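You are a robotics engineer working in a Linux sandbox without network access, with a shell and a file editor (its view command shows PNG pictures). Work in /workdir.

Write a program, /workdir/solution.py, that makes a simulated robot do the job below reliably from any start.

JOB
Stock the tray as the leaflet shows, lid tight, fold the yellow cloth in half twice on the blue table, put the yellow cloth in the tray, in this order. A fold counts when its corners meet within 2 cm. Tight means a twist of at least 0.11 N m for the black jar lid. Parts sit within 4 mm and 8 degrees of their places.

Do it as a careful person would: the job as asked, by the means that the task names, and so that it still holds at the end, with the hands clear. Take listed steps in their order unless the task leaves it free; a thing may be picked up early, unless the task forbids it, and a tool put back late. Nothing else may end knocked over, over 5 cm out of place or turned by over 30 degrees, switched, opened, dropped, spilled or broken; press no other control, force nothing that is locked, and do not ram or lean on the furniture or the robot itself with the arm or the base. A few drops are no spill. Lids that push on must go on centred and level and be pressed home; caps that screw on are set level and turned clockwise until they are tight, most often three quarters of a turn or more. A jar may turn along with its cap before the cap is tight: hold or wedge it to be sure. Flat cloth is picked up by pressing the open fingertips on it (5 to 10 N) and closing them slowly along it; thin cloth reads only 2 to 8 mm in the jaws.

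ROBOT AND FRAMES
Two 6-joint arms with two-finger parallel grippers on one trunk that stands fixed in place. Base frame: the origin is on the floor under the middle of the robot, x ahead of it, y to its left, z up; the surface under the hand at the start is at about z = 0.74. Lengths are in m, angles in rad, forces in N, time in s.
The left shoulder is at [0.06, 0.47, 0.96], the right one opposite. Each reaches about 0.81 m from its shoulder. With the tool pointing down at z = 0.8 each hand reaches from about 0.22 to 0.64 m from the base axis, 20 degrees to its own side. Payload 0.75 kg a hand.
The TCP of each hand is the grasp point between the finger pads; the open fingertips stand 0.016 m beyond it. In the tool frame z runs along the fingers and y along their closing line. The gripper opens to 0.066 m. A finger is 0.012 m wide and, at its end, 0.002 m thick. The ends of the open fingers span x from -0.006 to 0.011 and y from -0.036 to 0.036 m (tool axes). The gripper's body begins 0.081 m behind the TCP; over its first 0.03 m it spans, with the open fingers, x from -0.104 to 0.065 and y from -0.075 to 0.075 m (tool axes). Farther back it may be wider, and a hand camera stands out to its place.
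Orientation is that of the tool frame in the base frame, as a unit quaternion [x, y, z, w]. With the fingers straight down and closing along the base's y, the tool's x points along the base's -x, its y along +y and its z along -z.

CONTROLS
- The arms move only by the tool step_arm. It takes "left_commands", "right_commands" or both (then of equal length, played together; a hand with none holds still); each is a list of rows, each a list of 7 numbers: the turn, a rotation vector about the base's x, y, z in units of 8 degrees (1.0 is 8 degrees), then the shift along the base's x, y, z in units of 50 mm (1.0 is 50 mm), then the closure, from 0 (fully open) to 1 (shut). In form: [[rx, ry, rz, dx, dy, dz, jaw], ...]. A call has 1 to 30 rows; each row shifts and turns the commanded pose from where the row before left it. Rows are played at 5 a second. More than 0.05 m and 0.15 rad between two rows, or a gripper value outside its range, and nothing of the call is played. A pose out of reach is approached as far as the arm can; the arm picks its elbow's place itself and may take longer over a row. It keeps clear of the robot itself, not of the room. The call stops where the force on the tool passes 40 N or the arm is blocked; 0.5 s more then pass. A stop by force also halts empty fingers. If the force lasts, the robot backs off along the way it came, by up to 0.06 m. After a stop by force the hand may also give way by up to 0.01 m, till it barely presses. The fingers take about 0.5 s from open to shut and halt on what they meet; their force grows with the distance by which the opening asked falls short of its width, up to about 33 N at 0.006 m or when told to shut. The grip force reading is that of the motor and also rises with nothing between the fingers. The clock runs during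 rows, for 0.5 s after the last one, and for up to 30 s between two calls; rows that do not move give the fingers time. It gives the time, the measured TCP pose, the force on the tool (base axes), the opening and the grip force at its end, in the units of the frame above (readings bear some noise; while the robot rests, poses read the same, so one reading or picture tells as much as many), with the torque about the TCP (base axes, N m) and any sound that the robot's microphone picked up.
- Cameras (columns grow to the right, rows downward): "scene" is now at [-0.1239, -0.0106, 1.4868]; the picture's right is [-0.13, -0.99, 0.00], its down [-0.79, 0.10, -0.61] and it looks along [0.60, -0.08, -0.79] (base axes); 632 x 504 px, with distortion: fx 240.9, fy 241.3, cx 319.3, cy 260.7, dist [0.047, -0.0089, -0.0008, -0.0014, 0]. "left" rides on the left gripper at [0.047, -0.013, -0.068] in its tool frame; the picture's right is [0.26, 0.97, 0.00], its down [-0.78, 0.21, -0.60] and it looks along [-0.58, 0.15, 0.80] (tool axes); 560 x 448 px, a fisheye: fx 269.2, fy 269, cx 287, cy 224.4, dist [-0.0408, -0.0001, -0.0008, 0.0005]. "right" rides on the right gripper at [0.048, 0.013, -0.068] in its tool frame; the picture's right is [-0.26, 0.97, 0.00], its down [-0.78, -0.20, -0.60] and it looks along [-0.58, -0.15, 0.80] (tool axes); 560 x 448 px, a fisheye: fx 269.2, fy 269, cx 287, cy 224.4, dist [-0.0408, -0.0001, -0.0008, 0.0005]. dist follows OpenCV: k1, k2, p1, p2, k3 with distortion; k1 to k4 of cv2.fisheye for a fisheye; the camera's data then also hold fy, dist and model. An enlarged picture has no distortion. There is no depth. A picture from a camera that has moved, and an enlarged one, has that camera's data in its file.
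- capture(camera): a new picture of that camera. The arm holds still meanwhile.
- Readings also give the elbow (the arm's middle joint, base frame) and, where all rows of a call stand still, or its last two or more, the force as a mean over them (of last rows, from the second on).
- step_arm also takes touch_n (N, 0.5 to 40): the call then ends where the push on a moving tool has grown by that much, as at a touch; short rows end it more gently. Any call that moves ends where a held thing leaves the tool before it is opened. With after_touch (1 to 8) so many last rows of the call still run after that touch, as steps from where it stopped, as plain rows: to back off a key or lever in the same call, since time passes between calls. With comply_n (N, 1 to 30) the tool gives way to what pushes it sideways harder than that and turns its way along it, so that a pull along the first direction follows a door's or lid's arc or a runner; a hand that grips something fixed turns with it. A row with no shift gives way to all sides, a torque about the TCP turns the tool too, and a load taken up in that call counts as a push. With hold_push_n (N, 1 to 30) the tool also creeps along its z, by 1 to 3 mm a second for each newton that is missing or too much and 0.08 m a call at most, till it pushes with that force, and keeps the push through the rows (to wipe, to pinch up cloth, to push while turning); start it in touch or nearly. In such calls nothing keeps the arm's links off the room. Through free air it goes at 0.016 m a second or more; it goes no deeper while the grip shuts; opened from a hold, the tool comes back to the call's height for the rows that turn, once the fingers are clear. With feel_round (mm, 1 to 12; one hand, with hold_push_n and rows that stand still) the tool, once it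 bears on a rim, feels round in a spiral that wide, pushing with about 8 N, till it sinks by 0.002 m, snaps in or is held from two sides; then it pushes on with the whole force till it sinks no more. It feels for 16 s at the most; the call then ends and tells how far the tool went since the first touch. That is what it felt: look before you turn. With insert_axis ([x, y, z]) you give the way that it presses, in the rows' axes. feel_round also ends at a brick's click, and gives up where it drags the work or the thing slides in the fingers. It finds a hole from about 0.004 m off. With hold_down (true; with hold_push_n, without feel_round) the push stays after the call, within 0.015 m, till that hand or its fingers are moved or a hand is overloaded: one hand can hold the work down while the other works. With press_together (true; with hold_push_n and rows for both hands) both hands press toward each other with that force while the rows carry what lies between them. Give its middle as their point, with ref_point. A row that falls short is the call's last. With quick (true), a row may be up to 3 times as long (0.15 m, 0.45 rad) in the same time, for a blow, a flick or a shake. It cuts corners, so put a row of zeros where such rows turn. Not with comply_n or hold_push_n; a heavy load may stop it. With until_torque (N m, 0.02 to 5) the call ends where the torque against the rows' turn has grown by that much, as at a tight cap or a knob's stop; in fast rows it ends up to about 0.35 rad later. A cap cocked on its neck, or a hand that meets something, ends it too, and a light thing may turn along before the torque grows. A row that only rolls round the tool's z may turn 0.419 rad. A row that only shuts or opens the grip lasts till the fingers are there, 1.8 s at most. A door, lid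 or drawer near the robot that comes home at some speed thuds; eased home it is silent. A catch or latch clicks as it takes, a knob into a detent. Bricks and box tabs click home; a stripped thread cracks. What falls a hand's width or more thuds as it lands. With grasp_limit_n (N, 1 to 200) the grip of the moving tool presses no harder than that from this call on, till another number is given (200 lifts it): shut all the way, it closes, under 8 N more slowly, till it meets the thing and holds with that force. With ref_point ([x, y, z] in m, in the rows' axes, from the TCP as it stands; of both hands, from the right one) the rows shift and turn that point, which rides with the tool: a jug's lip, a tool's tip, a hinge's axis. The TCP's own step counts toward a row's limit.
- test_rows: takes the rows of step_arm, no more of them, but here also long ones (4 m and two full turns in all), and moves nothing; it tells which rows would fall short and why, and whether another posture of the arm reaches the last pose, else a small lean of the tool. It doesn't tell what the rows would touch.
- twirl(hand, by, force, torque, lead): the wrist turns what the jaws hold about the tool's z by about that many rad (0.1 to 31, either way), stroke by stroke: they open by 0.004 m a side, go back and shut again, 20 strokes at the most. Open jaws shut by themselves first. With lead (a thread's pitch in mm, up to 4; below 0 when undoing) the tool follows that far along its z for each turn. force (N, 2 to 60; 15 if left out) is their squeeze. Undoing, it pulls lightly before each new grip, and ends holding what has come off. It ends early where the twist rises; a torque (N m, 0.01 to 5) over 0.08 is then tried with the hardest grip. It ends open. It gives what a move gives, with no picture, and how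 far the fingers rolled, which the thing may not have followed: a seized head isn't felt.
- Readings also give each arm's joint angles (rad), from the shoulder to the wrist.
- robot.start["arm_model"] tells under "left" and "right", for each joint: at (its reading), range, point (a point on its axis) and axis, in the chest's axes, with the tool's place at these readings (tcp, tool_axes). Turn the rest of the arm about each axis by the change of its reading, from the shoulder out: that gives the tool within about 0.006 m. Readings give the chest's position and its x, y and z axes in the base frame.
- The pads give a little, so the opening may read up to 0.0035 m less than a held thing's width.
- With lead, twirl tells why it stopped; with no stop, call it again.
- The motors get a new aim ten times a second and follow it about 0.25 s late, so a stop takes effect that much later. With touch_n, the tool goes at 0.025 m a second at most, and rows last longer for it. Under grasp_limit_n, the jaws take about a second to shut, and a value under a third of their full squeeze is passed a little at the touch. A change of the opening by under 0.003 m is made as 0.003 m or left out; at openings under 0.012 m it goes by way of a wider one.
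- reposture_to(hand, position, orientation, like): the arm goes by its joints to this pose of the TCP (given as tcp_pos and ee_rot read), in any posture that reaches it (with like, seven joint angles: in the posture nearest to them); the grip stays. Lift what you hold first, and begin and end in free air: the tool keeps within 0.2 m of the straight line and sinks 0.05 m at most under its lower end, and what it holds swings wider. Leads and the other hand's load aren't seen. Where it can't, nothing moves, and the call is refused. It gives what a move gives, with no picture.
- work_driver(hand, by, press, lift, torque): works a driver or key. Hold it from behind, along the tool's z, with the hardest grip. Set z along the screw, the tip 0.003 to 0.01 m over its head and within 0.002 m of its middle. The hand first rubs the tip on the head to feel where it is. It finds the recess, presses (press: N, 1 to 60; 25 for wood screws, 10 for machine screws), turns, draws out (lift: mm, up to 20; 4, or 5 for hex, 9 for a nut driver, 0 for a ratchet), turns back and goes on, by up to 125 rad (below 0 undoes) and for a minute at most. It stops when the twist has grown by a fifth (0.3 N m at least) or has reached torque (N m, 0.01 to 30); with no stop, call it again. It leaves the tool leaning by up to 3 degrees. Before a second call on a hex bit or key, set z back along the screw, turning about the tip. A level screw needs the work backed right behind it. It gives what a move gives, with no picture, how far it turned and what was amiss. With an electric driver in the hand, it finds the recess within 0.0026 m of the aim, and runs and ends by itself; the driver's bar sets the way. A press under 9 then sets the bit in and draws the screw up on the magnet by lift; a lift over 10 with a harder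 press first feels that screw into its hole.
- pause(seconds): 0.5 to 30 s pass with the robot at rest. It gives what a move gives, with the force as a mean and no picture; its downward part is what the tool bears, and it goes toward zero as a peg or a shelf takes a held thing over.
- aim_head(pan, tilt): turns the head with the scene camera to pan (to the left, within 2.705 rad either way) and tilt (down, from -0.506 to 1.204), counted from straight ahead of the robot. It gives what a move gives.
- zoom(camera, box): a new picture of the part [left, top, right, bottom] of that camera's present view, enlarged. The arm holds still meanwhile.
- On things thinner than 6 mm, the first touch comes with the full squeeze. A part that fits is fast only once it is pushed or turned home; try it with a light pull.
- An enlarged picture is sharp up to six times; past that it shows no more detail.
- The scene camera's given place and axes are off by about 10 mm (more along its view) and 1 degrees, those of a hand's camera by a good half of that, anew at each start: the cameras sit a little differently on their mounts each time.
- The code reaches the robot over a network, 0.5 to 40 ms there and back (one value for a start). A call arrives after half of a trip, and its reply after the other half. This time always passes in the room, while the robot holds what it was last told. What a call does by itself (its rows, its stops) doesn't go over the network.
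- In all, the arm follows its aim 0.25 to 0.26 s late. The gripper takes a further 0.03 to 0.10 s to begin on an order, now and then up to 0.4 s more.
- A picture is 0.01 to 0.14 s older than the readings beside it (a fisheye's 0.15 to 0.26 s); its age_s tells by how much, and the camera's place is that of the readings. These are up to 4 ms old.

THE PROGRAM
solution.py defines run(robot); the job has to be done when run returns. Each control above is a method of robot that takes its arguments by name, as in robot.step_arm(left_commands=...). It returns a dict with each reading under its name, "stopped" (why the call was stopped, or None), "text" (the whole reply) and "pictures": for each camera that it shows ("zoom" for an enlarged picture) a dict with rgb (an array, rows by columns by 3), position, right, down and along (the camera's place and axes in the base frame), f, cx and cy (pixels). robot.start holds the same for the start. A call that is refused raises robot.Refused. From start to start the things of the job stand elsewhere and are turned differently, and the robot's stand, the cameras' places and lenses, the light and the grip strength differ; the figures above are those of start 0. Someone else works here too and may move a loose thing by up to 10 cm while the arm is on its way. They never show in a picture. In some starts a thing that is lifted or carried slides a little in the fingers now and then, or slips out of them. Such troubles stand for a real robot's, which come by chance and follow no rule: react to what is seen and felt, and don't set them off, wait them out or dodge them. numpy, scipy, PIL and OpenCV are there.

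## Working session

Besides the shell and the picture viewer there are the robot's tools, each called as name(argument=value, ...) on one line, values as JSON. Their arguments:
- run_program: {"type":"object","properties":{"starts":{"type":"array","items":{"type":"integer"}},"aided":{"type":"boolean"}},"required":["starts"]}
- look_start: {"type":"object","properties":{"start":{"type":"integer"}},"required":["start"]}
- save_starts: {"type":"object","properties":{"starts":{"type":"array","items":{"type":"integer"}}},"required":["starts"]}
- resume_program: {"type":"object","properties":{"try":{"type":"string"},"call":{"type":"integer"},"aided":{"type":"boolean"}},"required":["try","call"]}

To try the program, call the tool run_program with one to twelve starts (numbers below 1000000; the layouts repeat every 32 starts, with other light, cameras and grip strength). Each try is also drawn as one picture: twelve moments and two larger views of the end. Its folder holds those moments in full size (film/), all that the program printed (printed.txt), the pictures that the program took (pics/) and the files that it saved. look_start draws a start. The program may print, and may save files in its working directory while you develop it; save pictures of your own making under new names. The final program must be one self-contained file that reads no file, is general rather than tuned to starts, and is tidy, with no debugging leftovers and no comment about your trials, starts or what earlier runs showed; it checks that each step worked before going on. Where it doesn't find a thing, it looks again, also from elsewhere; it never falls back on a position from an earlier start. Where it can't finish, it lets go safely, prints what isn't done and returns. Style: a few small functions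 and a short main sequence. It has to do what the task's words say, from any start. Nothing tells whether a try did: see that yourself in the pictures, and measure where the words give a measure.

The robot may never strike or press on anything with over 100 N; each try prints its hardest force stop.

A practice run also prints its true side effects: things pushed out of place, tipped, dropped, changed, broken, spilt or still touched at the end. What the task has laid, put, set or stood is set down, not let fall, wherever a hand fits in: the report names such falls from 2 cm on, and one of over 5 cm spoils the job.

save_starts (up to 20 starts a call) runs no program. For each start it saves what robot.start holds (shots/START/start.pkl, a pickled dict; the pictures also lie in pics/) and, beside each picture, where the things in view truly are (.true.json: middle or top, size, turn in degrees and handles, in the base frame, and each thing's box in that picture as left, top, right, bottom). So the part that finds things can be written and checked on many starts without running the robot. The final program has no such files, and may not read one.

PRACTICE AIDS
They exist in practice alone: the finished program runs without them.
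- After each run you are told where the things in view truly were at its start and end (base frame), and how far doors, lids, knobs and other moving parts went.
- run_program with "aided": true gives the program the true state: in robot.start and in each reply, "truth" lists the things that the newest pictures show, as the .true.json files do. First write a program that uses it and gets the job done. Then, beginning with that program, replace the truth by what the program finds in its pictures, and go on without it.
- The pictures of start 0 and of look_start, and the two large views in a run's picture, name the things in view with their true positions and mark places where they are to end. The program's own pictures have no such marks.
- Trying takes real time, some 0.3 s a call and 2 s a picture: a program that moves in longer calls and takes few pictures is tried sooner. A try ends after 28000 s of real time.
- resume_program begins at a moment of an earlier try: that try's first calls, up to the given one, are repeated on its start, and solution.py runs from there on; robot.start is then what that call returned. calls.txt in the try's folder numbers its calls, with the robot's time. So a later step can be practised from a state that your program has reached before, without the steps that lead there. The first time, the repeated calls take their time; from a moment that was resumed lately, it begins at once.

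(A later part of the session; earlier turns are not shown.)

```bash
cd /workdir; ls; ls exp dev src; wc -l src/*; cat src/80_cloth.py
```

```text
build.py
dev
exp
mont.py
pics
runs
shots
solution.py
src
start0
tab.py
dev:
__pycache__
access.py
apart.py
bite.py
brief.py
cal1.pkl
cal12.pkl
cal8.pkl
calib1.py
calib2.py
calib3.py
calib4.py
call.py
chk85.py
chk86.py
chk87.py
chk88.py
chk89.py
chk90.py
clothview.py
deck.py
design.py
dummy.py
edgefit.py
ends.py
find.py
find2.py
find3.py
flats.py
fric.py
fric2.py
fric3.py
fric4.py
g.pkl
grips.py
harness.py
held2.py
held3.py
history.py
lab.py
landing.py
lays.py
lids.py
mont.py
old80.txt
old80d.txt
old80e.txt
old80f.txt
old85.txt
old85b.txt
old85c.txt
old85d.txt
old85e.txt
old85f.txt
old85g.txt
pinches.py
pinchstats.py
plan.py
prepinch.py
prof.py
prof2.py
rel.py
replay.py
seat2.py
second.py
shear.py
snapn.py
snaps.py
sol.py
spotstats.py
stocks.py
t.py
tails.py
tipcrops.py
tipdata.py
tops.json
traygeo.py
traymove.py
twist.py
wall.py

exp:
both.py
cal.py
cloth1.py
cloth2.py
cloth3.py
cloth4.py
cloth5.py
crease.py
fold1.py
fold2.py
fold3.py
full.py
gentle.py
iron.py
lay.py
lid.py
stock.py
survey.py
twopress.py

src:
10_geometry.py
20_view.py
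30_arm.py
40_tray.py
50_parts.py
60_bench.py
70_stock.py
80_cloth.py
85_handling.py
90_main.py
   94 src/10_geometry.py
  145 src/20_view.py
  258 src/30_arm.py
   80 src/40_tray.py
  144 src/50_parts.py
  209 src/60_bench.py
  292 src/70_stock.py
  110 src/80_cloth.py
  402 src/85_handling.py
   43 src/90_main.py
 1777 total
# ---------------------------------------------------------------- seeing the cloth

SIDE, THICK = 0.32, 0.002  # of the square cloth
INSET = 0.011  # how far from a corner its edge is pinched

Spot = namedtuple("Spot", "at out layers rim")  # a place on the rim, the way out from there, and the rim round it
Tip = namedtuple("Tip", "at sides doubt")  # the doubt is under 1.5 for a true corner lying flat


class End(namedtuple("End", "pose width flaw corners")):
    """A square end of the cloth: x points out of its middle, and the flaw is how far it is from square."""

    def place(self, side, inset, back=0.0):
        """The place this far along the end from its left (1) or right (-1) corner, and so far back from it."""
        return self.corners[side] + inset * unit(self.corners[-side] - self.corners[side]) - back * self.pose[:3, 0]


class Outline:
    """The cloth's outline on the table in one picture."""

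    def __init__(self, bench, view, centre=(0.53, 0.1), radius=0.46, layers=1):
        grid = plane_grid(np.subtract(centre[:2], radius), np.add(centre[:2], radius), 0.001, TABLE + THICK * layers)
        pixels = view.project(grid)
        rgb = sample(view.plain, pixels)
        yellow = (rgb[..., 0] + rgb[..., 1] - 2 * rgb[..., 2]) / (rgb.sum(-1) + 15) > 0.13
        shown = view.contains(pixels) & bench.on_table(grid, 0.002) & ~bench.tray.covers(grid - (0.012, 0, 0), 0.014)
        yellow = cv2.morphologyEx(np.uint8(yellow & shown & (rgb.sum(-1) > 75)), cv2.MORPH_OPEN, np.ones((2, 2)), anchor=(0, 0))
        rims = cv2.findContours(largest(yellow > 0), cv2.RETR_EXTERNAL, cv2.CHAIN_APPROX_NONE)[0]
        if not rims or len(rims[0]) < 100:
            raise Trouble("the cloth was not found")
        j, i = rims[0][:, 0].T
        self.share, self.centre = cv2.contourArea(rims[0]) / 1e6 / SIDE ** 2, grid[i, j].mean(0)
        free = cv2.erode(np.uint8(shown), np.ones((5, 5)), borderValue=0)[i, j] & ~view.hidden(grid[i, j])
        along = np.cumsum(np.r_[0, length(np.diff(cv2.blur(grid[i, j], (1, 5)), axis=0))])
        even = np.searchsorted(along, np.arange(0, along[-1], 0.001))
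        self.points, self.free, self.view, self.layers = grid[i, j][even], free[even] > 0, view, layers

    def tips(self):
        """The outline's pointed places."""
        points = self.points
        before, after = np.roll(points, 12, 0) - points, np.roll(points, -12, 0) - points
        sharp = (unit(before) * unit(after)).sum(1)
        peaks = sharp == np.max([np.roll(sharp, k) for k in range(-10, 11)], 0)
        for k in np.flatnonzero(peaks & (sharp > -0.7) & (np.cross(before, after)[:, 2] < 0)):
            arms = [(k + way * np.arange(4, 24)) % len(points) for way in (1, -1)]
            if self.free[np.concatenate(arms)].all():
                middles = np.array([points[arm].mean(0) for arm in arms])
                sides = unit([np.linspace(-1, 1, len(arm)) @ (points[arm] - points[k]) for arm in arms])
                bent = max(np.cross(points[arm] - middle, side)[:, 2].std() for arm, middle, side in zip(arms, middles, sides))
                meet = middles[0] + sides[0] * np.linalg.lstsq(sides.T * [1, -1], middles[1] - middles[0], rcond=None)[0][0]
                blunt, angle = length(points - meet).min(), np.degrees(np.arccos(np.clip(sides[0] @ sides[1], -1, 1)))
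                at = meet if blunt < 0.003 else points[k]
                doubt = max(blunt + 2 * bent - 0.003, 0) / 0.002 + abs(angle - 90) / 10 + self.creases(at, sides)
                yield Tip(at, sides, doubt)

    def creases(self, at, sides):
        """How strongly shadows of folds or other layers show just inside a tip."""
        patch = at + plane_grid((0.004, 0.004), (0.036, 0.036), 0.001, 0)[..., :2] @ sides
        shade = np.log(blur(sample(self.view.rgb, self.view.project(patch))[..., :2].sum(-1), 1.5) + 1)
        return np.clip((np.percentile(np.hypot(*np.gradient(shade)), 95) - 0.01) / 0.015, 0, 2.5)

    def spot(self, at, out, around=0.045):
        return Spot(at, out, self.layers, self.points[length(self.points - at) < around][::round(around / 0.015)])

    def spots(self, tip):
        """The two places beside a tip where the fingers can close along one of its sides."""
        wide = max(abs(np.cross(*tip.sides)[2]), 0.6)
        return [self.spot(tip.at + INSET / wide * edge, -side) for edge, side in (tip.sides, tip.sides[::-1])]

    def on_end(self, end, side, inset):
        return self.spot(self.points[length(self.points - end.place(side, inset, -0.005)).argmin()], end.pose[:3, 0])

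    def beside(self, tip, far):
        """The two places on the rim this far from a tip."""
        k = length(self.points - tip.at).argmin()
        runs = [self.points[(k + round(way * far * 1000) + np.array([-15, 0, 15])) % len(self.points)] for way in (1, -1)]
        return [self.spot(at, unit(np.cross(after - before, UP))) for before, at, after in runs]

    def bulge(self, start, end):
        """How far the rim keeps from the straight line between two of its places."""
        return cKDTree(self.points).query(np.linspace(start, end, 12)[2:-2])[0].max()

    def shift_of(self, spot):
        """How far the rim round a spot has to be shifted to lie on this outline, and how well it then does."""
        shifts = plane_grid((-0.03, -0.03), (0.03, 0.03), 0.001, 0).reshape(-1, 3)
        rim = spot.rim[self.view.contains(self.view.project(spot.rim))]
        misses = np.minimum(cKDTree(self.points).query(rim + shifts[:, None])[0], 0.006).mean(1)
        best = (misses + 0.02 * length(shifts)).argmin()
        return shifts[best], misses[best]

    def end(self, out, depth=0.1):
        """The best fit of a square end that faces about this way."""
        fits = []
        for turn in np.radians(bearing(out) + np.arange(-40, 40.1, 0.5)):
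            x, y, _ = apply(frame(turn=-turn * UP), self.points).T
            x, y = x[x > x.max() - depth], y[x > x.max() - depth]
            front, left, right = (np.median(v[v > v.max() - 0.015]) for v in (x, y, -y))
            misses = np.abs([x - front, y - left, y + right]).min(0)
            pose = frame(turn=turn * UP) @ frame((front, (left - right) / 2, self.centre[2]))
            fits.append((np.minimum(misses, 0.008).mean(), pose, left + right))
        _, pose, width = min(fits, key=lambda fit: fit[0])
        edge = [(0, y, 0) for y in np.linspace(-width, width, 30) / 2] + [(-0.035, y / 2, 0) for y in (-width, width)]
        corners = {side: self.points[(self.points @ (pose[:3, 0] + side * pose[1, 1] * pose[:3, 1])).argmax()] for side in (1, -1)}
        return End(pose, width, cKDTree(self.points).query(apply(pose, edge))[0].max(), corners)


def see_cloth(bench, layers=1):
    return Outline(bench, bench.look(bench.spot(0.2, 0.3), 0.33), layers=layers)
```

```bash
cd /workdir; cat src/85_handling.py src/90_main.py
```

```text
# ---------------------------------------------------------------- handling the cloth

SPANS = {1: 0.03, 2: 0.049, 4: 0.04}  # by layers: how far apart the fingers are set down for a pinch
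PRELOAD = 2
HEMS = {1: {1: 0.024, -1: 0.024}, 2: {1: 0.026, -1: 0.013}}  # by layers and side: how far from its corner an end is pinched
SPRING = {1: 0.012, 2: 0.007}  # by layers: how far a pinched end reaches beyond the fingers when they let go
TILT = 45  # fingers that point along the cloth by so many degrees leave less of a kink in it


class Pick(namedtuple("Pick", "cost spot pose span")):
    """A tool pose from which the fingers, set down a span apart, pinch the cloth at a spot."""

    def moved(self, by):
        return self._replace(pose=shifted(self.pose, by), spot=self.spot._replace(at=self.spot.at + by, rim=self.spot.rim + by))


def fingertips(arm):
    return apply(arm.pose, TIPS)


def level(point, height=0.0):
    return np.r_[point[:2], TABLE + height]


def holding(*arms):
    return all(arm.closure == 1 and arm.width > 0.0008 for arm in arms)


def heading_of(arm, turn=0.0):
    """The hand's heading after turning it by some degrees, as far as its wrist can roll all over the table."""
    ahead = bearing(arm.pose[:3, 3] - arm.shoulder)
    heading = ahead + wrapped(bearing(np.cross(arm.pose[:3, 1], UP)) - ahead) + turn
    return np.clip(heading, -130 - 35 * arm.sign, 130 - 35 * arm.sign)


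def reaching(arm, grip, out=None):
    """Tool pose for this pose of the fingertips, tilted outward as far as the reach needs."""
    axis = unit(np.cross(grip[:3, 3] - arm.shoulder if out is None else out, UP))
    poses = [nudged(grip, np.r_[0, 0, 0, np.radians(tilt) * axis]) @ frame(-TIPS) for tilt in range(0, 75, 3)]
    return next((pose for pose in poses if arm.stretch(pose) < REACH - 0.018), poses[-1])


def carry(grips, way, speed=0.2):
    """Take the cloth through the poses of the way, in which `grips` gives each hand's fingertips."""
    def misses(pose):
        return max(length(fingertips(arm) - (pose @ grip)[:3, 3]) for arm, grip in grips.items())

    for _ in range(3):  # near the end of its reach, an arm's own friction can stop a move
        stopped = together({arm: [reaching(arm, pose @ grip) for pose in way] for arm, grip in grips.items()}, speed)
        if not holding(*grips) or not stopped and misses(way[-1]) < 0.015:
            break
        way = way[np.argmin([misses(pose) for pose in way]):]
    if not holding(*grips) or misses(way[-1]) > 0.025:
        raise Trouble("the cloth could not be carried")


def draw_along(arm, points, turn=0.0, speed=0.2):
    carry({arm: tool((0, 0, 0), heading_of(arm, turn))}, [frame(point) for point in points], speed)


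def pinching(bench, arm, spot, heading, lean, things):
    """A way to close the fingers over the rim at a spot, with the outer one on the table."""
    span, rise = SPANS[spot.layers], THICK * (spot.layers - 0.4)
    centre = frame(level(spot.at + (0.008 - span / 2) * spot.out, rise / 2), rise / span * np.cross(UP, spot.out))
    toe = TIPS + (np.clip(lean / 800, -0.006, 0.007), 0, 0)  # a leaning finger stands on its corner
    pose = centre @ tool((0, 0, 0), heading, lean) @ frame(-toe)
    roll = abs(wrapped(heading - bearing(spot.at - arm.shoulder))) / 90
    cost = effort(arm, pose, span, things) if bench.on_table(spot.at + 0.008 * spot.out) else np.inf
    return Pick(cost + abs(lean) / 12 + roll ** 2 + max(arm.stretch(pose) - 0.57, 0) * 100, spot, pose, span)


def best_pinching(bench, arm, spots, headings=None, leans=(0, 10, 20, -10, -20, 28, 36)):
    things, best = bench.obstacles(), Pick(np.inf, None, None, None)
    for lean in leans:
        for spot in spots if abs(lean) / 12 < best.cost else ():
            picks = [pinching(bench, arm, spot, heading, lean, things) for heading in headings or bearing(spot.out) + np.array([90, -90])]
            best = min(best, *picks, key=lambda pick: pick.cost)
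    return best


def bearing_down(*arms, sliding=None):
    """Options of a move that presses straight down: the soft arms are aimed aslant, but not along a way of sliding."""
    aslant = sum(unit(arm.give(-UP)) for arm in arms)
    return {"hold_push_n": 6, "insert_axis": unit(aslant if sliding is None else aslant - sliding * (sliding @ aslant)).tolist()}


def sweep(arm, spot):
    """Bear down on the open fingertips and close them, while the inner one keeps its place and the outer one the table."""
    arm.play(arm.rest(5), **bearing_down(arm))
    start, span, arm.drive[1] = arm.pose, arm.width, 1
    inward, rise = np.array([0, -np.sign(start[:3, 1] @ spot.out), 0]) / 2, THICK * (spot.layers - 0.4)
    pivot = frame(apply(start, TIPS + span * inward) + arm.give(-PRELOAD * spot.out))
    widths = np.linspace(span, 0, 10)
    rolls = [rise * (1 / max(width, 0.018) - 1 / max(span, 0.018)) * np.cross(UP, spot.out) for width in widths]
    poses = [pivot @ frame(turn=roll) @ frame(turn=turn_of(start)) @ frame(-TIPS - width * inward) for width, roll in zip(widths, rolls)]
    rows, arm.closure = arm.rows(poses + poses[-1:], [1] * 11), 1.0
    rows = [row[:6] + [closure_for(width)] for row, width in zip(rows, [span, *widths])]
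    stopped = arm.play(rows + arm.rest(2), **bearing_down(arm, sliding=spot.out))
    trace("sweep", arm.side, arm.width, "moved", np.round(1000 * (fingertips(arm) - apply(start, TIPS)), 1), "of", round(500 * span), arm.force, (stopped or "")[:40])  #DEV
    if arm.width > 0.012:
        arm.closure = closure_for(arm.width)


def pinch(bench, arm, pick, most=OPEN):
    """Pinch the cloth up where the hand's camera finds the spot; gives whether the hand holds it."""
    for attempt in range(3 * (pick.cost < np.inf)):
        arm.closure = closure_for(pick.span)
        bench.travel(arm, arm.within_reach(pick.pose @ frame((0, 0, -0.09))))
        radius = length(pick.spot.rim - pick.spot.at).max() + 0.06
        shift, miss = Outline(bench, arm.look(), pick.spot.at, radius, pick.spot.layers).shift_of(pick.spot)
        trace("spot", arm.side, pick.spot.at, np.round(shift * 1000), round(miss * 1000, 1))  #DEV
        if miss > 0.0045:
            break
        pick = pick.moved(shift)
        arm.move(raised(pick.pose, 0.03))
        arm.lower(shifted(pick.pose, unit(arm.give(UP)) * (0.004 + 0.001 * pick.spot.layers)))
        for _ in range(2):
            if arm.closure < 1:
                sweep(arm, pick.spot)
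        trace("off", np.round(1000 * (fingertips(arm) - apply(pick.pose, TIPS) + pick.span / 2 * pick.spot.out), 1))  #DEV
        arm.rise(0.008)
        arm.look(); trace("pinch", arm.side, pick.spot.at, round(bearing(pick.spot.out)), np.round(pick.pose[:3, 2], 2), "width", arm.width, attempt, "tips", fingertips(arm), "truth", cloth_truth(arm))  #DEV
        if holding(arm) and (arm.width < most or attempt):
            return True
        pick = pick.moved(-0.006 * (not holding(arm)) * pick.spot.out)
        release(arm, width=pick.span)
    return False


def pinch_all(bench, picks):
    return all(pinch(bench, arm, pick) for arm, pick in picks.items())


def release(*arms, width=0.04, back=0.045):
    for arm in arms:
        arm.closure = closure_for(width)
    poses = {arm: raised(arm.pose, width / 2 * abs(arm.pose[2, 1])) for arm in arms}  # a tilted hand's lower finger sinks
    together({arm: [pose] * 4 + [arm.within_reach(raised(pose @ frame(-back * UP), up)) for up in (0, 0.07)]
              for arm, pose in poses.items()}, 0.12)


def put_down(bench):
    """Whatever the hands still hold of the cloth, lay it on the free table."""
    for arm in bench.arms[::-1]:
        if holding(arm) and not (arm is bench.right and holding(bench.left)):
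            way = [level(fingertips(arm), 0.4), bench.spot(0.12, 0.15, 0.4), bench.spot(0.25, 0.22 + 0.1 * arm.sign, 0.04)]
            together({arm: [reaching(arm, tool(point, heading_of(arm))) for point in way]})
        release(arm)
        bench.park(arm)


def aside(bench, y, least):
    """How far from the tray to work so as to be at this y between the arms, but at least so far."""
    return max(y - bench.spot(0, 0)[1], least)


def between(bench):
    """The level pose between the two pinches whose y axis points from the right one to the left one."""
    left, right = map(fingertips, bench.arms)
    return frame((left + right) / 2, np.radians(bearing(left - right) - 90) * UP)


def lay(bench, grips, y, drop, end, tilt=0):
    """Let the cloth hang by this drop before the table, and draw it over the near edge till the hands are at `end`."""
    path = (0.07, drop + 0.05, 0), (-0.03, drop + 0.03, 0), (-0.03, drop - 0.05, 0), (0.1, drop - 0.09, tilt / 3), (end, 0.11, tilt)
    start, way = between(bench), [bench.desk @ frame((x, apply(inv(bench.desk), bench.spot(0, y))[1], z), (0, -np.radians(a), 0)) for x, z, a in path]
    start[2, 3] = max(start[2, 3] + 0.1, TABLE + 0.14)
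    carry(grips, [nudged(start, part * gap(start, way[0])) for part in np.linspace(0, 1, 5)] + way[1:2])
    carry(grips, way[2:], 0.12)


def lay_out(bench, margin, drop):
    """Lay the cloth out from whatever the hands hold; the right one keeps this margin from the tray."""
    yaw, span = bearing(bench.desk[:3, 0]), min(length(fingertips(bench.left) - fingertips(bench.right)), 0.34)
    turn, apart = wrapped(yaw - bearing(between(bench)[:3, 0])), np.clip((0.27 - span) * 5, 0, 0.5)
    trace("apart", round(span, 3), round(turn))  #DEV
    grips = {arm: frame((0, arm.sign * span / 2, 0), (-arm.sign * apart, 0, 0)) @ tool((0, 0, 0), heading_of(arm, turn) - yaw)
             for arm in bench.arms}
    lay(bench, grips, margin + span / 2, drop, drop - 0.025)


def set_down(bench):
    """Draw the cloth out to its end, lower it as far as there is room for the hands, and open the right one."""
    things, paths = bench.obstacles(), {}
    for arm in bench.arms:
        poses = [reaching(arm, tool(level(fingertips(arm) + (0.12 - z) * 0.7 * bench.desk[:3, 0], z), heading_of(arm)))
                 for z in np.arange(0.02, 0.1, 0.01)]
        paths[arm] = [next((pose for pose in poses if clearance(pose, 0.05, things) > 0.008), arm.pose)]
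    together(paths, 0.12)
    release(bench.right)


# ---------------------------------------------------------------- spreading the cloth

# two tips and the picks to take them: none for a left hand that keeps its hold, only the left one's to fetch the right tip
Chord = namedtuple("Chord", "cost picks left right")


def shake_out(bench, anchor):
    """Lift the cloth by a tip with the left hand, let it hang, and draw it out on the table, keeping hold.

    What lies farthest from where it was held before (the anchor) is likely to be a corner. Gives the tip's doubt."""
    arm, way, outline = bench.left, unit(bench.spot(0.3, 0.4) - bench.spot(0, 0)), see_cloth(bench)
    tips, choices = list(outline.tips()), []
    fars = [0.2 if anchor is None else length(tip.at - anchor) for tip in tips]
    for tip, far in zip(tips, fars):
        pick = best_pinching(bench, arm, outline.spots(tip))
        doubt = min(tip.doubt, 1) if far > max(0.25, max(fars) - 0.02) else tip.doubt + 1
        choices.append((pick.cost / 4 + doubt + 5 * (far < 0.12), doubt, pick))
    for _, doubt, pick in sorted(choices, key=lambda c: c[0])[:4]:
        if pinch(bench, arm, pick):
            start = bench.spot(0.03, aside(bench, -0.135, 0.02))
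            draw_along(arm, [level(fingertips(arm), 0.04), level((pick.spot.at + outline.centre) / 2, 0.25)])
            path = [(0.12, 0.48), (0, 0.48), (0.03, 0.44), (0.13, 0.39), (0.29, 0.23), (0.445, 0.04), (0.465, 0.02)]
            turn = wrapped(2 * (bearing(way) - bearing(pick.spot.out))) / 2
            draw_along(arm, [level(start + far * way, z) for far, z in path], turn, 0.17)
            return doubt
    raise Trouble("the cloth could not be picked up")


def hands_apart(one, other):
    return all(hand_distance(apply(inv(a) @ b, BODY), OPEN).min() > 0.02 for a, b in ((one, other), (other, one)))


def chords(bench, outline, anchor, known):
    """Pairs of places by which the cloth may hang open. What is `known` of a tip counts more than its looks."""
    left, right = bench.arms
    tips = [tip._replace(doubt=min([tip.doubt, 3] + [k.doubt for k in known if length(k.at - tip.at) < 0.06]))
            for tip in outline.tips()]
    lefts = [({left: best_pinching(bench, left, outline.spots(tip))}, tip) for tip in tips] + [({}, anchor)] * bool(anchor)
    for fetching, tip in lefts[:len(tips)]:
        pick = best_pinching(bench, right, outline.spots(tip))
        for picks, other in lefts:
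            far, doubts = length(other.at - tip.at), tip.doubt + min(other.doubt, 3)
            if far > 0.35 and other is anchor and outline.share < 0.7:  # opposite corners would fold it in two
                side = best_pinching(bench, right, outline.beside(tip, 0.09))
                yield Chord(side.cost / 4 + doubts + 2, {right: side}, other, tip._replace(doubt=3))
            if 0.18 < far < 0.35:
                cost = sum(p.cost / 4 + 1.5 for p in picks.values()) + np.clip(3 * (1 - outline.share), 0.3, 1.5) * doubts
                cost += abs(far - 0.305) / 0.04 + outline.bulge(tip.at, other.at) / 0.01 + 4 * (far < 0.29 and outline.share > 0.6)
                if not known:
                    yield Chord(cost + fetching[left].cost / 4 + 3.5, fetching, other, tip)
                if cost + pick.cost < np.inf and (other.at - tip.at) @ bench.desk[:3, 1] > -0.05:
                    if hands_apart(pick.pose, picks[left].pose if picks else left.pose):
                        yield Chord(cost + pick.cost / 4, {**picks, right: pick}, other, tip)


def fetch(bench, chord):
    """Draw the tip in the left hand to where the right one can take it; gives the places of the chord's tips then."""
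    arm, goal = bench.left, bench.spot(0.06, aside(bench, -0.1, 0.07))
    away = chord.left.at - goal
    turn = wrapped(2 * (bearing(away) - bearing(chord.picks[arm].spot.out))) / 2
    draw_along(arm, [level(fingertips(arm), 0.04), level(goal + 0.03 * unit(away), 0.04), level(goal, 0.015)], turn, 0.15)
    release(arm)
    return [chord.right._replace(at=goal), chord.left._replace(at=goal + unit(away) * min(length(away), 0.3))]


def free_edge(bench, outline):
    """The picks at the two ends of the cloth's near edge, if that lies flat, whole and within reach."""
    end = outline.end(-bench.desk[:3, 0], 0.06)
    trace("step", round(outline.share, 2), "end", round(end.width, 3), round(end.flaw, 3), round(bearing(end.pose[:3, 0])))  #DEV
    if outline.share > 0.6 and abs(end.width - SIDE) < 0.028 and end.flaw < 0.02:
        picks = {arm: best_pinching(bench, arm, [outline.on_end(end, arm.sign, HEMS[1][arm.sign])], [bearing(end.pose[:3, 0]) + 90 * arm.sign])
                 for arm in bench.arms}
        return picks if all(pick.cost < np.inf for pick in picks.values()) else None


def spread(bench):
    """Open the cloth out until one of its edges lies free towards the robot; gives the picks at its two ends."""
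    left, doubt, lays, known = bench.left, 3, 0, []
    for _ in range(18):
        bench.park(*[arm for arm in bench.arms if not holding(arm)])
        outline, anchor = see_cloth(bench), Tip(level(fingertips(left)), None, doubt) if holding(left) else None
        snap(bench, "spread", outline)  #DEV
        edge = free_edge(bench, outline)
        good = [chord for chord in chords(bench, outline, anchor, known) if chord.cost < 11] if not edge and lays < 4 else []
        chord, known = min(good, key=lambda chord: chord.cost, default=None), []
        trace("chord", *((round(chord.cost, 1), {a.side: p.spot.at.round(2)[:2] for a, p in chord.picks.items()}, round(chord.left.doubt, 1), round(chord.right.doubt, 1)) if chord else ()))  #DEV
        if anchor and (not chord or left in chord.picks):
            release(left)
        if edge:
            return edge
        if not chord:
            bench.park()
            doubt, lays = shake_out(bench, anchor and anchor.at), 0
        elif not pinch_all(bench, chord.picks):
            release(*chord.picks)
            lays += 0.5
        elif bench.right not in chord.picks:
            known, lays = fetch(bench, chord), lays + 0.5
        else:
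            margin, drop = (0.05, 0.29) if chord.right.doubt < 2 or outline.share > 0.7 else (0.1, 0.26)
            lay_out(bench, aside(bench, -0.11, margin), drop)
            set_down(bench)
            doubt, lays = chord.left.doubt + 0.5, lays + 1
    raise Trouble("the cloth could not be spread out")


# ---------------------------------------------------------------- folding the cloth

def fold(bench, end, layers, tilt, leans):
    """Bring the held corners down on those of this end and let go; gives the cloth's outline."""
    out, turn, grips = end.pose[:3, 0], frame(turn=turn_of(end.pose)) @ frame(turn=(0, np.radians(tilt), 0)), {}
    for arm, lean in zip(bench.arms, leans):
        at = frame(level(end.place(arm.sign, HEMS[layers][arm.sign], SPRING[layers])))
        grips[arm] = reaching(arm, at @ turn @ tool((0, 0, 0), 90 * arm.sign, lean), bench.desk[:3, 0]) @ frame(TIPS)
    far = (end.pose[:3, 3] - between(bench)[:3, 3]) @ out
    path = (0.26, 0.05), (0.205, 0.095), (0.14, 0.115), (0.05, 0.065), (0.015, 0.018 + 0.004 * layers)
    way = [frame(z * UP - x * out) for x, z in path if x < far]
    trace("aim", layers, [end.corners[s].round(4).tolist() for s in (1, -1)], round(bearing(out)))  #DEV
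    carry(grips, way[:-1], 0.1); way = way[-1:]; snap(bench, "over"); [trace("eye", a.side, a.look() and 0) for a in bench.arms]  #DEV
    carry(grips, way, 0.1)
    carry(grips, [frame((0.004 + 0.004 * layers) * UP)], 0.05)
    snap(bench, "held")  #DEV
    release(*grips, width=SPANS[layers], back=0.02)
    bench.park()
    return see_cloth(bench, 2 * layers)


def first_fold(bench):
    """Lay the cloth out by one edge and bring that back onto the one that trails."""
    if not pinch_all(bench, spread(bench)):
        raise Trouble("the cloth could not be picked up")
    span = min(length(fingertips(bench.left) - fingertips(bench.right)) + 0.004, SIDE - sum(HEMS[1].values()))
    grips = {arm: tool((0, arm.sign * span / 2, 0), -90 * arm.sign) for arm in bench.arms}
    lay(bench, grips, aside(bench, 0.06, 0.2), 0.3, max(TRUNK[0] + 0.16 - bench.desk[0, 3], 0.025) + 0.24, TILT)
    outline = see_cloth(bench)
    end = outline.end(-between(bench)[:3, 0])
    snap(bench, "lay", outline)  #DEV
    trace("trailing", 1, round(end.width, 3), round(end.flaw, 3), round(bearing(end.pose[:3, 0])), end.pose[:3, 3].round(4))  #DEV
    if abs(end.width - SIDE) > 0.02 or end.flaw > 0.022 or apply(inv(end.pose), between(bench)[:3, 3])[0] > -0.195:
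        raise Trouble("the cloth did not lie flat")
    outline = fold(bench, end, 1, TILT, (0, 0))
    snap(bench, "fold1", outline)  #DEV
    return outline


def bear_on(bench, grips, width):
    """Press on the cloth with the fingertips at these poses, so far apart."""
    for arm, grip in grips.items():
        arm.closure, pose = closure_for(width), reaching(arm, grip)
        bench.travel(arm, arm.within_reach(raised(pose, 0.035)))
        arm.lower(raised(pose, 0.006))
    play_both({arm: arm.rest(5) for arm in grips}, **bearing_down(*grips))
    for arm in grips:
        arm.drive[1] = 1
        trace("bear", arm.side, fingertips(arm), np.round(1000 * (fingertips(arm) - grips[arm][:3, 3]), 1), arm.force)  #DEV


def lift(*arms):
    together({arm: [arm.within_reach(raised(arm.pose, 0.05))] for arm in arms}, 0.12)


def turn_strip(bench, outline):
    """Slide the strip round under two fingertips, till its right end faces the robot."""
    start = outline.end(-bench.desk[:3, 0], 0.1).pose @ frame((-SIDE / 4, 0, 0), np.pi * UP)
    goal = frame(bench.spot(0.185, aside(bench, 0.02, 0.13), start[2, 3] - TABLE), turn_of(bench.desk) - np.pi / 2 * UP)
    grips = {bench.left: tool((-0.04, 0.11, 0), 90), bench.right: tool((0, -0.12, 0), 170)}
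    bear_on(bench, {arm: start @ grip for arm, grip in grips.items()}, 0)
    way = [nudged(start, gap(start, goal) * [min(1.4 * part, 1), part ** 2, 1, 1, 1, part]) for part in np.linspace(0, 1, 7)[1:]]
    spots = {arm: shifted(grip, apply(inv(start), fingertips(arm)) - grip[:3, 3]) for arm, grip in grips.items()}
    together({arm: [reaching(arm, pose @ grip) for pose in way] for arm, grip in spots.items()}, 0.11, **bearing_down(*grips, sliding=np.eye(3)[0]))
    lift(*grips)
    bench.park()
    outline = see_cloth(bench, 2)
    snap(bench, "turned", outline)  #DEV
    return outline


def second_fold(bench, outline):
    """Bring the strip's near end over onto its far one, with the hands leaning apart."""
    (left, right), near, far = bench.arms, outline.end(-bench.desk[:3, 0], 0.25), outline.end(bench.desk[:3, 0], 0.25)
    ahead = bearing(near.pose[:3, 0]) + 180
    trace("strip", round(outline.share, 3), round(near.width, 3), round(near.flaw, 3), round(far.width, 3), round(far.flaw, 3), round(ahead), [near.corners[s].round(4).tolist() for s in (1, -1)])  #DEV
    for arm, leans, most in (left, (0, -6), 0.0055), (right, (-8, -14, -20, -26), OPEN):
        spot = outline.on_end(near, arm.sign, HEMS[2][arm.sign])
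        if not pinch(bench, arm, best_pinching(bench, arm, [spot], [ahead + 90 * arm.sign], leans), most):
            raise Trouble("the cloth could not be picked up")
        if arm is left:
            left.move(tool(fingertips(left), ahead + 90, -26) @ frame(-TIPS), speed=0.15)
    snap(bench, "gathered")  #DEV
    outline = fold(bench, far, 2, 0, (-24, -10))
    snap(bench, "fold2", outline)  #DEV
    return outline


def stow(bench, outline):
    """Draw the folded cloth by its last crease round and over the tray's wall, so that its layers stay flat."""
    arm, end = bench.right, outline.end(-bench.desk[:3, 0])
    spot = outline.on_end(end, 1, end.width / 2)
    if not pinch(bench, arm, best_pinching(bench, arm, [spot], [bearing(spot.out) - 90], (12, 20, 28, 36, 44))):
        raise Trouble("the folded cloth could not be picked up")
    snap(bench, "stow1")  #DEV
    well, height = bench.tray.pose @ frame((*Tray.WELL, 0)), 0.055
    (x, y, _), yaw = apply(inv(well), spot.at - SIDE / 4 * spot.out), np.radians(wrapped(bearing(spot.out) - bearing(-well[:3, 0])))
    way = [frame((x - x * np.sin(a), y - x + x * np.cos(a), height), (yaw * (1 - a / 1.57) + a) * UP) for a in np.linspace(0, 1.57, 6)]
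    way += [frame((0, y, z), 1.57 * UP) for y, z in ((0.03, height), (-0.005, 0.02))]
    for part in (way[:2], way[2:]):
        carry({arm: tool((0.032 - SIDE / 4, 0, 0), 90, 12)}, [well @ pose for pose in part], 0.08)
    release(arm, width=0.05)
    bench.park()
    snap(bench, "end")  #DEV
# ---------------------------------------------------------------- the job

def set_up(bench):
    bench.park()
    bench.find_tray()
    bench.calibrate()
    bench.map_table()


def fold_and_stow(bench):
    """Fold the cloth twice and put it in the tray; whatever goes wrong, spread it out and begin again."""
    bench.heap = bench.heap[:0]
    for attempts_left in reversed(range(4)):
        try:
            checkpoint(bench, "cloth")  #DEV
            strip = turn_strip(bench, first_fold(bench))
            checkpoint(bench, "turned")  #DEV
            packet = second_fold(bench, strip)
            checkpoint(bench, "fold2")  #DEV
            return stow(bench, packet)
        except Trouble as trouble:
            trace("trouble", trouble); snap(bench, "trouble")  #DEV
            if not attempts_left:
                raise trouble
            put_down(bench)


def run(robot):
    robot = Rec(robot)  #DEV
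    bench = Bench(robot)
    jar, lid, *others = bench.parts
    steps = [("find the tray", set_up), ("stock the jar", stock, jar), ("set its lid on", stock, lid), ("tighten the lid", tighten, lid),
             *[("stock the " + part.name, stock, part) for part in others], ("fold the cloth and put it in the tray", fold_and_stow)]
    while steps:
        _, step, *things = steps[0]
        try:
            step(bench, *things)
        except (Trouble, robot.Refused) as trouble:
            print(f"Stopped: {trouble}. Not done: " + "; ".join(name for name, *_ in steps))
            return put_down(bench)
        trace("done", steps[0][0]); report() if "stick" in steps[0][0] else 0; checkpoint(bench, "step")  #DEV
        steps.pop(0)
    print("The job is done.")
```

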